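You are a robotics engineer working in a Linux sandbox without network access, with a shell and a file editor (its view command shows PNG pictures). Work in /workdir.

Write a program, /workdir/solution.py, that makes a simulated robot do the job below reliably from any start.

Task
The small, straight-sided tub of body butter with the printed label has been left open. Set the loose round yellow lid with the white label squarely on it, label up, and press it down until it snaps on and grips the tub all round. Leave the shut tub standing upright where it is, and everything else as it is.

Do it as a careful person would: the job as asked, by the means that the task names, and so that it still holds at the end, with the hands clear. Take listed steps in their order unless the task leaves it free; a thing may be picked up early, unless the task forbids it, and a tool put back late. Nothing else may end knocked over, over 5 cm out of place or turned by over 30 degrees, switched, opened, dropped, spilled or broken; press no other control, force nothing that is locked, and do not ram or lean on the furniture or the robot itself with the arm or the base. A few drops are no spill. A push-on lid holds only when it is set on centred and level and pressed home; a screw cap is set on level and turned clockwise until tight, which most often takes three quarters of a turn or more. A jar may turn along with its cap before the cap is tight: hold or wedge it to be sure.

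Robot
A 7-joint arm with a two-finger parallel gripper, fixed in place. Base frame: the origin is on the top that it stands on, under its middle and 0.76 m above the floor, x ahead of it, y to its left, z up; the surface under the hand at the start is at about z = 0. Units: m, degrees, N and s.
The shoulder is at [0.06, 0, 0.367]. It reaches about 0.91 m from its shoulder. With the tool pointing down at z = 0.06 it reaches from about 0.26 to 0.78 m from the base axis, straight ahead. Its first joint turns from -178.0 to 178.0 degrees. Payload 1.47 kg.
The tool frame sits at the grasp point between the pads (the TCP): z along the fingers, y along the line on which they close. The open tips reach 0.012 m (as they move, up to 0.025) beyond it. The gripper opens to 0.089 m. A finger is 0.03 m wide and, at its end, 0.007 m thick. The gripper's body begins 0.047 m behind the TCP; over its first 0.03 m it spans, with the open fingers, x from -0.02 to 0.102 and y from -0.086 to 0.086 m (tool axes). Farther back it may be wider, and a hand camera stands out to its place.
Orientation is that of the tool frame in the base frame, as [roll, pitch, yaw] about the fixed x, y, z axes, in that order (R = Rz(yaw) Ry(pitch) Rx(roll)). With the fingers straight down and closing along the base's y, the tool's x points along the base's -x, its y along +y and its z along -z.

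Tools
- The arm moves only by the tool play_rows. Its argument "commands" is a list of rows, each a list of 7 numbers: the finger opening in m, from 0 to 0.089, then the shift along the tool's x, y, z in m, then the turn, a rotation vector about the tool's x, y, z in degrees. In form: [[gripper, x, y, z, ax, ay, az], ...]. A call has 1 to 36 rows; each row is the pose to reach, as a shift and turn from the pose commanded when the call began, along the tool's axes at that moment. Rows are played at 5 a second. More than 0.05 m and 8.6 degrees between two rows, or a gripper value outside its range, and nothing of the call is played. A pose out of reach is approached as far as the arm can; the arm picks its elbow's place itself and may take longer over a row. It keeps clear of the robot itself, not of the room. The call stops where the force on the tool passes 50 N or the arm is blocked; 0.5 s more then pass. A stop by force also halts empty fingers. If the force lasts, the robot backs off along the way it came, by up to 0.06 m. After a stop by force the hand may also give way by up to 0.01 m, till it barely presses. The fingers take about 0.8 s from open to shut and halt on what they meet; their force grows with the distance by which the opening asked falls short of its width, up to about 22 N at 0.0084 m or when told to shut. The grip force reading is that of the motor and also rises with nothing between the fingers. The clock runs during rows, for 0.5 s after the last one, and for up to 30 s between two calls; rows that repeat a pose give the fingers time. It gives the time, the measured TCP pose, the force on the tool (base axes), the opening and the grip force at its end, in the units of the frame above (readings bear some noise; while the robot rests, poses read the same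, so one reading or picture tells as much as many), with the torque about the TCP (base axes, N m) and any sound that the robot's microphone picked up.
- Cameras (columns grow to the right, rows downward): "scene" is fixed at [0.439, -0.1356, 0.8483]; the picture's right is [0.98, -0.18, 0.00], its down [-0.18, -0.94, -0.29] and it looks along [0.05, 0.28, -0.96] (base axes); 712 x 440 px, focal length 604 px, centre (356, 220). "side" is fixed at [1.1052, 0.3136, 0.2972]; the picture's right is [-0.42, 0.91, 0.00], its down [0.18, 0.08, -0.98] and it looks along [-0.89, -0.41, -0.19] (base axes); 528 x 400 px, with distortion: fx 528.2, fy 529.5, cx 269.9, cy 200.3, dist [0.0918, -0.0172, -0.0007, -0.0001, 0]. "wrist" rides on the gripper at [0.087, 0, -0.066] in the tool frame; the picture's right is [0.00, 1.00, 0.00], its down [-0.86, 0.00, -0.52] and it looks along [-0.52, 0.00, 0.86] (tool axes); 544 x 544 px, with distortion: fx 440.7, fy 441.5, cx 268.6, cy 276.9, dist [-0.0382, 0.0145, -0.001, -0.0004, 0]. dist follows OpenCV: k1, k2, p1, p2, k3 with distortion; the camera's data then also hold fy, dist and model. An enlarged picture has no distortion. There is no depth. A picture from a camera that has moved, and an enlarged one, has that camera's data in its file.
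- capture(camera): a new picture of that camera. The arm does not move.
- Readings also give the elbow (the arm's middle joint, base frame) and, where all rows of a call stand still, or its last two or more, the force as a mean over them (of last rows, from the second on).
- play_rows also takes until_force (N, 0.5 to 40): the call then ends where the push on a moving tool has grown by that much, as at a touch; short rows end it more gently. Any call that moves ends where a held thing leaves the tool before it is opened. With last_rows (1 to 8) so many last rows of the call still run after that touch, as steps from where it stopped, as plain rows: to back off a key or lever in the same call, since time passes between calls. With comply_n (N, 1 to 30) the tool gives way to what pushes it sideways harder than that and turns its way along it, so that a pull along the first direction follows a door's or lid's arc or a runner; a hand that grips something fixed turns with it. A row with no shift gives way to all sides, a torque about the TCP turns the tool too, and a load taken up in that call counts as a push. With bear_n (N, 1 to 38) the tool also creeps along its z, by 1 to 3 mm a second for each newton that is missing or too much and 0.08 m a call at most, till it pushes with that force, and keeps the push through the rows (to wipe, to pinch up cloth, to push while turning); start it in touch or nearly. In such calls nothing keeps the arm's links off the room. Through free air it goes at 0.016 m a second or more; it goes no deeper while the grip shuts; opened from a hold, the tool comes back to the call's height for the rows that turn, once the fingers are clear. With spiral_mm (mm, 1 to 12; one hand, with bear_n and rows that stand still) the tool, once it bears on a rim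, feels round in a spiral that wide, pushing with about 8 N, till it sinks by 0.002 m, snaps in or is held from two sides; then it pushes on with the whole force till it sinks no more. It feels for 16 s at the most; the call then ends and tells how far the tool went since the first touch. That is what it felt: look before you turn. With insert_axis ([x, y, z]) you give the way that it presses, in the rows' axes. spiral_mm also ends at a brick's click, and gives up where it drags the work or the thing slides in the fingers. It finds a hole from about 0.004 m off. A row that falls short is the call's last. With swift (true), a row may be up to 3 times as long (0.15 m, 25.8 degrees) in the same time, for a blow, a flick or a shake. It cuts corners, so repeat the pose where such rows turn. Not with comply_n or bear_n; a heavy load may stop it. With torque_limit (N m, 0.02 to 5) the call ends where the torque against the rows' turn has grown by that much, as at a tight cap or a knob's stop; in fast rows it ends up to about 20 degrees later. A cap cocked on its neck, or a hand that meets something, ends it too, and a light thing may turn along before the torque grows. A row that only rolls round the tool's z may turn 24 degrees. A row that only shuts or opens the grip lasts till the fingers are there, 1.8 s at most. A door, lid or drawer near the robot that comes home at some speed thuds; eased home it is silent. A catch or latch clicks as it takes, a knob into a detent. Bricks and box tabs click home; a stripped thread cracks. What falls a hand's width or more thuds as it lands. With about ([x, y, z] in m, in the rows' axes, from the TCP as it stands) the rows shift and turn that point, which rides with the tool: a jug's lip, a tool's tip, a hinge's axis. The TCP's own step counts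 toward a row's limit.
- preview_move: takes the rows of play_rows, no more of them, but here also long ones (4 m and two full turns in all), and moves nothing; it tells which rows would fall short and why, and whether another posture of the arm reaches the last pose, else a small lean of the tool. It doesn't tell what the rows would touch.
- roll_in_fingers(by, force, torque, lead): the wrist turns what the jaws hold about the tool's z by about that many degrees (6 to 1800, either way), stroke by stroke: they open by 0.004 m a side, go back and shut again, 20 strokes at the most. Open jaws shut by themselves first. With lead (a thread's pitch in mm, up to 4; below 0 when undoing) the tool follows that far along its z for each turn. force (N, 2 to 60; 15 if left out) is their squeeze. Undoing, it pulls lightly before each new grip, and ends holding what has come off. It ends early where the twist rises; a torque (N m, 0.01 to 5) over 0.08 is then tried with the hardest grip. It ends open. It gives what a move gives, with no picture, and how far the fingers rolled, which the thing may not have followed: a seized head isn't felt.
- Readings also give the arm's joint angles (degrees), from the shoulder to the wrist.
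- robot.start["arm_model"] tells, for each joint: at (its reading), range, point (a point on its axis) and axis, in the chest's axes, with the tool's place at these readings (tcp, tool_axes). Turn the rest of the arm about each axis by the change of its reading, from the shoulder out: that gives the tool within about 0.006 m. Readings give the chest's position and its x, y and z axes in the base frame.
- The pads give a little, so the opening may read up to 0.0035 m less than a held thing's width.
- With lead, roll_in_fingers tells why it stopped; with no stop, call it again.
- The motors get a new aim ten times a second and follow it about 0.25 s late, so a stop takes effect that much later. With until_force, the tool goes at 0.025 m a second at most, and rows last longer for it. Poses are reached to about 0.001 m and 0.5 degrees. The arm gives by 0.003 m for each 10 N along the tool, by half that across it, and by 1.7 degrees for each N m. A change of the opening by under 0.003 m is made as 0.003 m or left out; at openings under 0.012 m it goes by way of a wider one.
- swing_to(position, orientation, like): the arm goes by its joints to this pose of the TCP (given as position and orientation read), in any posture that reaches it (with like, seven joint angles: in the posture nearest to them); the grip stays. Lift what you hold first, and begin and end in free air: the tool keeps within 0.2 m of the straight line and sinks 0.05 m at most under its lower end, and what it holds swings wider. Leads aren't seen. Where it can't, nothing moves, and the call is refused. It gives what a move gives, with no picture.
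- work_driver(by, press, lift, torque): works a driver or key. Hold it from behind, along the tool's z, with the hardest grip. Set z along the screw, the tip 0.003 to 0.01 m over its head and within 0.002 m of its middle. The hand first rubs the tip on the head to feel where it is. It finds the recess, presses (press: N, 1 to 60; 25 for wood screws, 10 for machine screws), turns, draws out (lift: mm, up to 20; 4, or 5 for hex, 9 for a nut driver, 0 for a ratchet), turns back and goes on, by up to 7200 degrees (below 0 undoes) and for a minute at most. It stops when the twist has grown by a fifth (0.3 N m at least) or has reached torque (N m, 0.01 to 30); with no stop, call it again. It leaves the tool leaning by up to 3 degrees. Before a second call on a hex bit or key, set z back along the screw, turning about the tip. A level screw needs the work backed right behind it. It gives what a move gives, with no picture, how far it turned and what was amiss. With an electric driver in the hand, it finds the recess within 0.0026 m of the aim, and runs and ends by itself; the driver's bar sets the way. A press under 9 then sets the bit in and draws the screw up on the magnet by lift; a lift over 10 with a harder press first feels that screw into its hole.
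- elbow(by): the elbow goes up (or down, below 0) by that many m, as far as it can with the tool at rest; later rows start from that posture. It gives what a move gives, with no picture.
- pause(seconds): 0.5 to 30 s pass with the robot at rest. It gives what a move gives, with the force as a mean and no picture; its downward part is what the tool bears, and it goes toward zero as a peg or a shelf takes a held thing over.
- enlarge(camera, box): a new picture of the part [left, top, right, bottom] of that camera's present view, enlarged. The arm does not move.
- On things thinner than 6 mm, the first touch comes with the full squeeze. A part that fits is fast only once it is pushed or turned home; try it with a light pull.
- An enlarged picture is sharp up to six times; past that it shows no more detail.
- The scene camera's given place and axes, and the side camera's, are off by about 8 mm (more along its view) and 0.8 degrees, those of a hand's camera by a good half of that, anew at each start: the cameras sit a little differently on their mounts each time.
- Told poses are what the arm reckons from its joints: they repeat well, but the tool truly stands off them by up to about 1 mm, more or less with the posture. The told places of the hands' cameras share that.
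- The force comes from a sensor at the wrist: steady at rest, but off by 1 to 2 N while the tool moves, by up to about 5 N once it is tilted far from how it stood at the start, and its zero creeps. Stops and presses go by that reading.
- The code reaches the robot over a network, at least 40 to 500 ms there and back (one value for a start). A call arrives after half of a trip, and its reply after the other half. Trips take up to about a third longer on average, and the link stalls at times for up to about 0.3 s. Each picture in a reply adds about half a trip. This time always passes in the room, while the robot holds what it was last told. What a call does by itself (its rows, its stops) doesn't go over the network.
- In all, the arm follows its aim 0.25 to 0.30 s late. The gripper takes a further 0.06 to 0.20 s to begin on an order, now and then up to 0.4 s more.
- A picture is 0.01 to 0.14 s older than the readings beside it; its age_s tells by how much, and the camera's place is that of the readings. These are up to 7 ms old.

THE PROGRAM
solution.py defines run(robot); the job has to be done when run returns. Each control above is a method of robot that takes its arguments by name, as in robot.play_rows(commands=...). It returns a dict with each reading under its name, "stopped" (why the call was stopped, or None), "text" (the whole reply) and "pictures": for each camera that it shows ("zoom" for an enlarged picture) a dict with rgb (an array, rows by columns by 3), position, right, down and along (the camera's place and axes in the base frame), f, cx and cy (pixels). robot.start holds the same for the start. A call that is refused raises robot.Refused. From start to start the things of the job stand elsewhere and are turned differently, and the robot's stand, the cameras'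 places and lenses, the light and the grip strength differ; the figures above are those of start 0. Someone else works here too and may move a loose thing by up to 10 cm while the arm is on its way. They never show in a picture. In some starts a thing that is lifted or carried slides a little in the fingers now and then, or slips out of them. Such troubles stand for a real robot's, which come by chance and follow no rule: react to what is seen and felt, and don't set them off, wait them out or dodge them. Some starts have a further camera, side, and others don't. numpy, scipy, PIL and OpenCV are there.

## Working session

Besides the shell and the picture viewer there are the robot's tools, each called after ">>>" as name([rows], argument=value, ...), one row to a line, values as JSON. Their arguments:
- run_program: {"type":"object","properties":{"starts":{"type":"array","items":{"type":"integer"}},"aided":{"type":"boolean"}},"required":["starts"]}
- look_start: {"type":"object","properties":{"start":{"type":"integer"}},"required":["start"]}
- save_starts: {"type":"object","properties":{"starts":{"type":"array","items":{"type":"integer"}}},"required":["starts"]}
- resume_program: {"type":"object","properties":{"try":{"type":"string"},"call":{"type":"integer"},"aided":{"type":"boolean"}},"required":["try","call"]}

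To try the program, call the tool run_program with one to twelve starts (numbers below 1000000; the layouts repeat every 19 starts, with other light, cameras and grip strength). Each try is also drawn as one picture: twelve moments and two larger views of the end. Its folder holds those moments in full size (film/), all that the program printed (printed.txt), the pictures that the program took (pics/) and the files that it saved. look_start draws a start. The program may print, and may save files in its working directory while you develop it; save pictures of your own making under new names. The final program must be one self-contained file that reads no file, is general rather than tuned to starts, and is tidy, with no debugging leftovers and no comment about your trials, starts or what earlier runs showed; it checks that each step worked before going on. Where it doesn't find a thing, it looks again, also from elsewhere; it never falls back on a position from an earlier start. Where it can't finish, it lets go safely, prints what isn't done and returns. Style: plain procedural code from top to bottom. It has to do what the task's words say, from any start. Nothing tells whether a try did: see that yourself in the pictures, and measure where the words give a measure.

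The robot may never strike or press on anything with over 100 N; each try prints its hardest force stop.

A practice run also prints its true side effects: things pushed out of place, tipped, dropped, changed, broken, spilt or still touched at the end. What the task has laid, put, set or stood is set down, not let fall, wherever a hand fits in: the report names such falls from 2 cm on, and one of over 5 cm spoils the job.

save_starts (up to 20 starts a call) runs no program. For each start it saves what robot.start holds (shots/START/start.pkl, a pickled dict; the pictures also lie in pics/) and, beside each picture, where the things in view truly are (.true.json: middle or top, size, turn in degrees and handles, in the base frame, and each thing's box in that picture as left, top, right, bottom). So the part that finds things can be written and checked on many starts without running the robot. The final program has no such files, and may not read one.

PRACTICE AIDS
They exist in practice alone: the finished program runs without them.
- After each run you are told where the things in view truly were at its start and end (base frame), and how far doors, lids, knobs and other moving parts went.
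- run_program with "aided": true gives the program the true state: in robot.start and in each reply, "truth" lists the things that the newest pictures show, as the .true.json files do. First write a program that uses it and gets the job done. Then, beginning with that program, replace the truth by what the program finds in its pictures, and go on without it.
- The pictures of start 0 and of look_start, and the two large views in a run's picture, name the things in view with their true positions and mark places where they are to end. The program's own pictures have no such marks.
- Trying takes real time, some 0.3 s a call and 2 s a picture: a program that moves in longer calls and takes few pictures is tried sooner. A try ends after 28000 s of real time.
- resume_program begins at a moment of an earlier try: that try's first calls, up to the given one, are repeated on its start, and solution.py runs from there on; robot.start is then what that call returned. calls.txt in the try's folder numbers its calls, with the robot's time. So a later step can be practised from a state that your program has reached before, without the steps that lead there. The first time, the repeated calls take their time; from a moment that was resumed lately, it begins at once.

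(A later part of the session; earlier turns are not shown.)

View /workdir/runs/083_start8016/film.png

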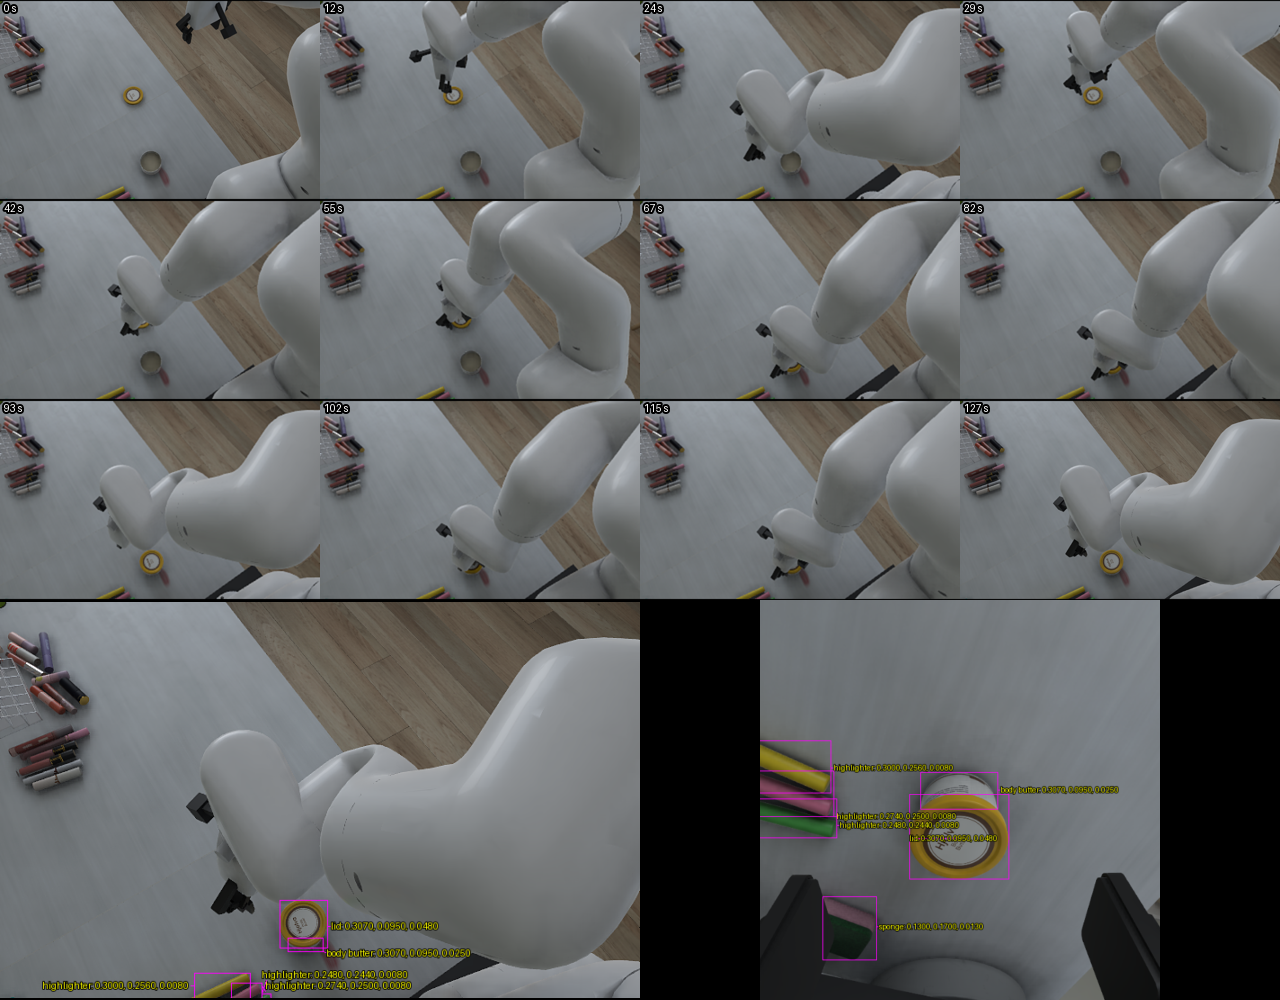

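```bash
cd /workdir && sed -n 22,31p runs/083_start8016/calls.txt; echo; sed -n 22,31p runs/083_start8017/calls.txt; printf 'def run(robot):\n    print(robot.start["position"], robot.start["opening"], robot.start.get("heard"), robot.start["stopped"])\n' > solution.py
```

```text
22 33.4 s play_rows
23 36.6 s play_rows
24 36.7 s capture
25 38.3 s play_rows
26 40.5 s play_rows
27 42.1 s play_rows
28 43.6 s play_rows
29 45.2 s play_rows
30 45.4 s capture
31 45.5 s capture

22 32.1 s play_rows
23 35.3 s play_rows
24 35.3 s capture
25 36.8 s play_rows
26 38.9 s play_rows
27 40.9 s play_rows
28 42.3 s play_rows
29 43.8 s play_rows
30 43.9 s capture
31 44.0 s capture
```

>>> resume_program(try="083_start8016", call=27)

```text
start 8016: the program ran to its end; ended at 42 s after 0 calls; force stops 0; side effects: none; picture: runs/085_start8016/film.png
truly, at the start (base frame, m): body butter middle [0.309, 0.096, 0.025], turned -98.0 degrees; lid middle [0.55, 0.02, 0.005], turned 0.0 degrees
truly, at the end (base frame, m): body butter middle [0.309, 0.096, 0.025], turned -98.0 degrees; lid middle [0.46, 0.042, 0.005], turned -19.0 degrees; highlighter middle [0.3, 0.256, 0.008], turned 172.0 degrees; highlighter middle [0.274, 0.25, 0.008], turned 177.0 degrees; highlighter middle [0.248, 0.244, 0.008], turned -178.0 degrees; pink highlighter cap middle [0.277, 0.296, 0.007], turned 177.0 degrees; green highlighter cap middle [0.247, 0.29, 0.007], turned -178.0 degrees; sponge middle [0.13, 0.17, 0.013]; small white dish middle [0.13, 0.297, 0.015], turned 0.0 degrees; crusted cream lip oil cap middle [0.765, 0.309, 0.008], turned 171.0 degrees; crusted white lip tint cap middle [0.784, 0.311, 0.006], turned 172.0 degrees
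[0.4094, 0.0636, 0.106] 0.06 None stopped in row 6: the held thing left the tool; the commanded pose is now the measured one
```

>>> resume_program(try="083_start8017", call=27)

```text
start 8017: the program ran to its end; ended at 41 s after 0 calls; force stops 0; side effects: none; picture: runs/086_start8017/film.png
truly, at the start (base frame, m): body butter middle [0.309, 0.104, 0.025], turned 1.0 degrees; lid middle [0.55, 0.02, 0.005], turned 0.0 degrees
truly, at the end (base frame, m): body butter middle [0.309, 0.104, 0.025], turned 1.0 degrees; lid middle [0.384, 0.066, 0.005], turned -1.0 degrees; highlighter middle [0.3, 0.256, 0.008], turned 172.0 degrees; highlighter middle [0.274, 0.25, 0.008], turned 177.0 degrees; highlighter middle [0.248, 0.244, 0.008], turned -178.0 degrees; yellow highlighter cap middle [0.307, 0.301, 0.007], turned 172.0 degrees; pink highlighter cap middle [0.277, 0.296, 0.007], turned 177.0 degrees; green highlighter cap middle [0.247, 0.29, 0.007], turned -178.0 degrees; sponge middle [0.13, 0.17, 0.013]; white earphone case lid middle [0.325, 0.4, 0.021], turned to -0.0 degrees (shut 0.0, open 115.0); white earphone case middle [0.325, 0.4, 0.007], turned 25.0 degrees; small white dish middle [0.1, 0.33, 0.015], turned 0.0 degrees; yellow duck figure middle [0.317, 0.488, 0.028], turned 30.0 degrees; crusted cream lip oil cap middle [0.765, 0.309, 0.008], turned 171.0 degrees
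truly, parts that move: white earphone case lid turns from 0 (shut) to 115 (open) degrees: -0 at the start, -0 to -0 on the way, -0 at the end
[0.3864, 0.0776, 0.105] 0.06 None stopped in row 8: the held thing left the tool; the commanded pose is now the measured one
```

```bash
cd /workdir && cp core_v11.py solution.py && cmp solution.py runs/084_start8029/solution.py && echo "solution.py is the tested file" && python -c "import solution" && head -9 solution.py
```

```text
solution.py is the tested file
"""Set the yellow lid on the open tub of body butter and press it home.

The arm takes an upright posture, the hand's camera is calibrated on the lid, and the tub is found.
Then each round begins with a look at the lid. If it is not seated on the tub, it is picked up and
set on; if it is, it is pressed in its middle and then tried with a light pull. A lid that misses
its seat twice is laid down and taken afresh. The dict "arm" carries the robot, its latest reading
and where the things were last seen.
"""
import cv2
```

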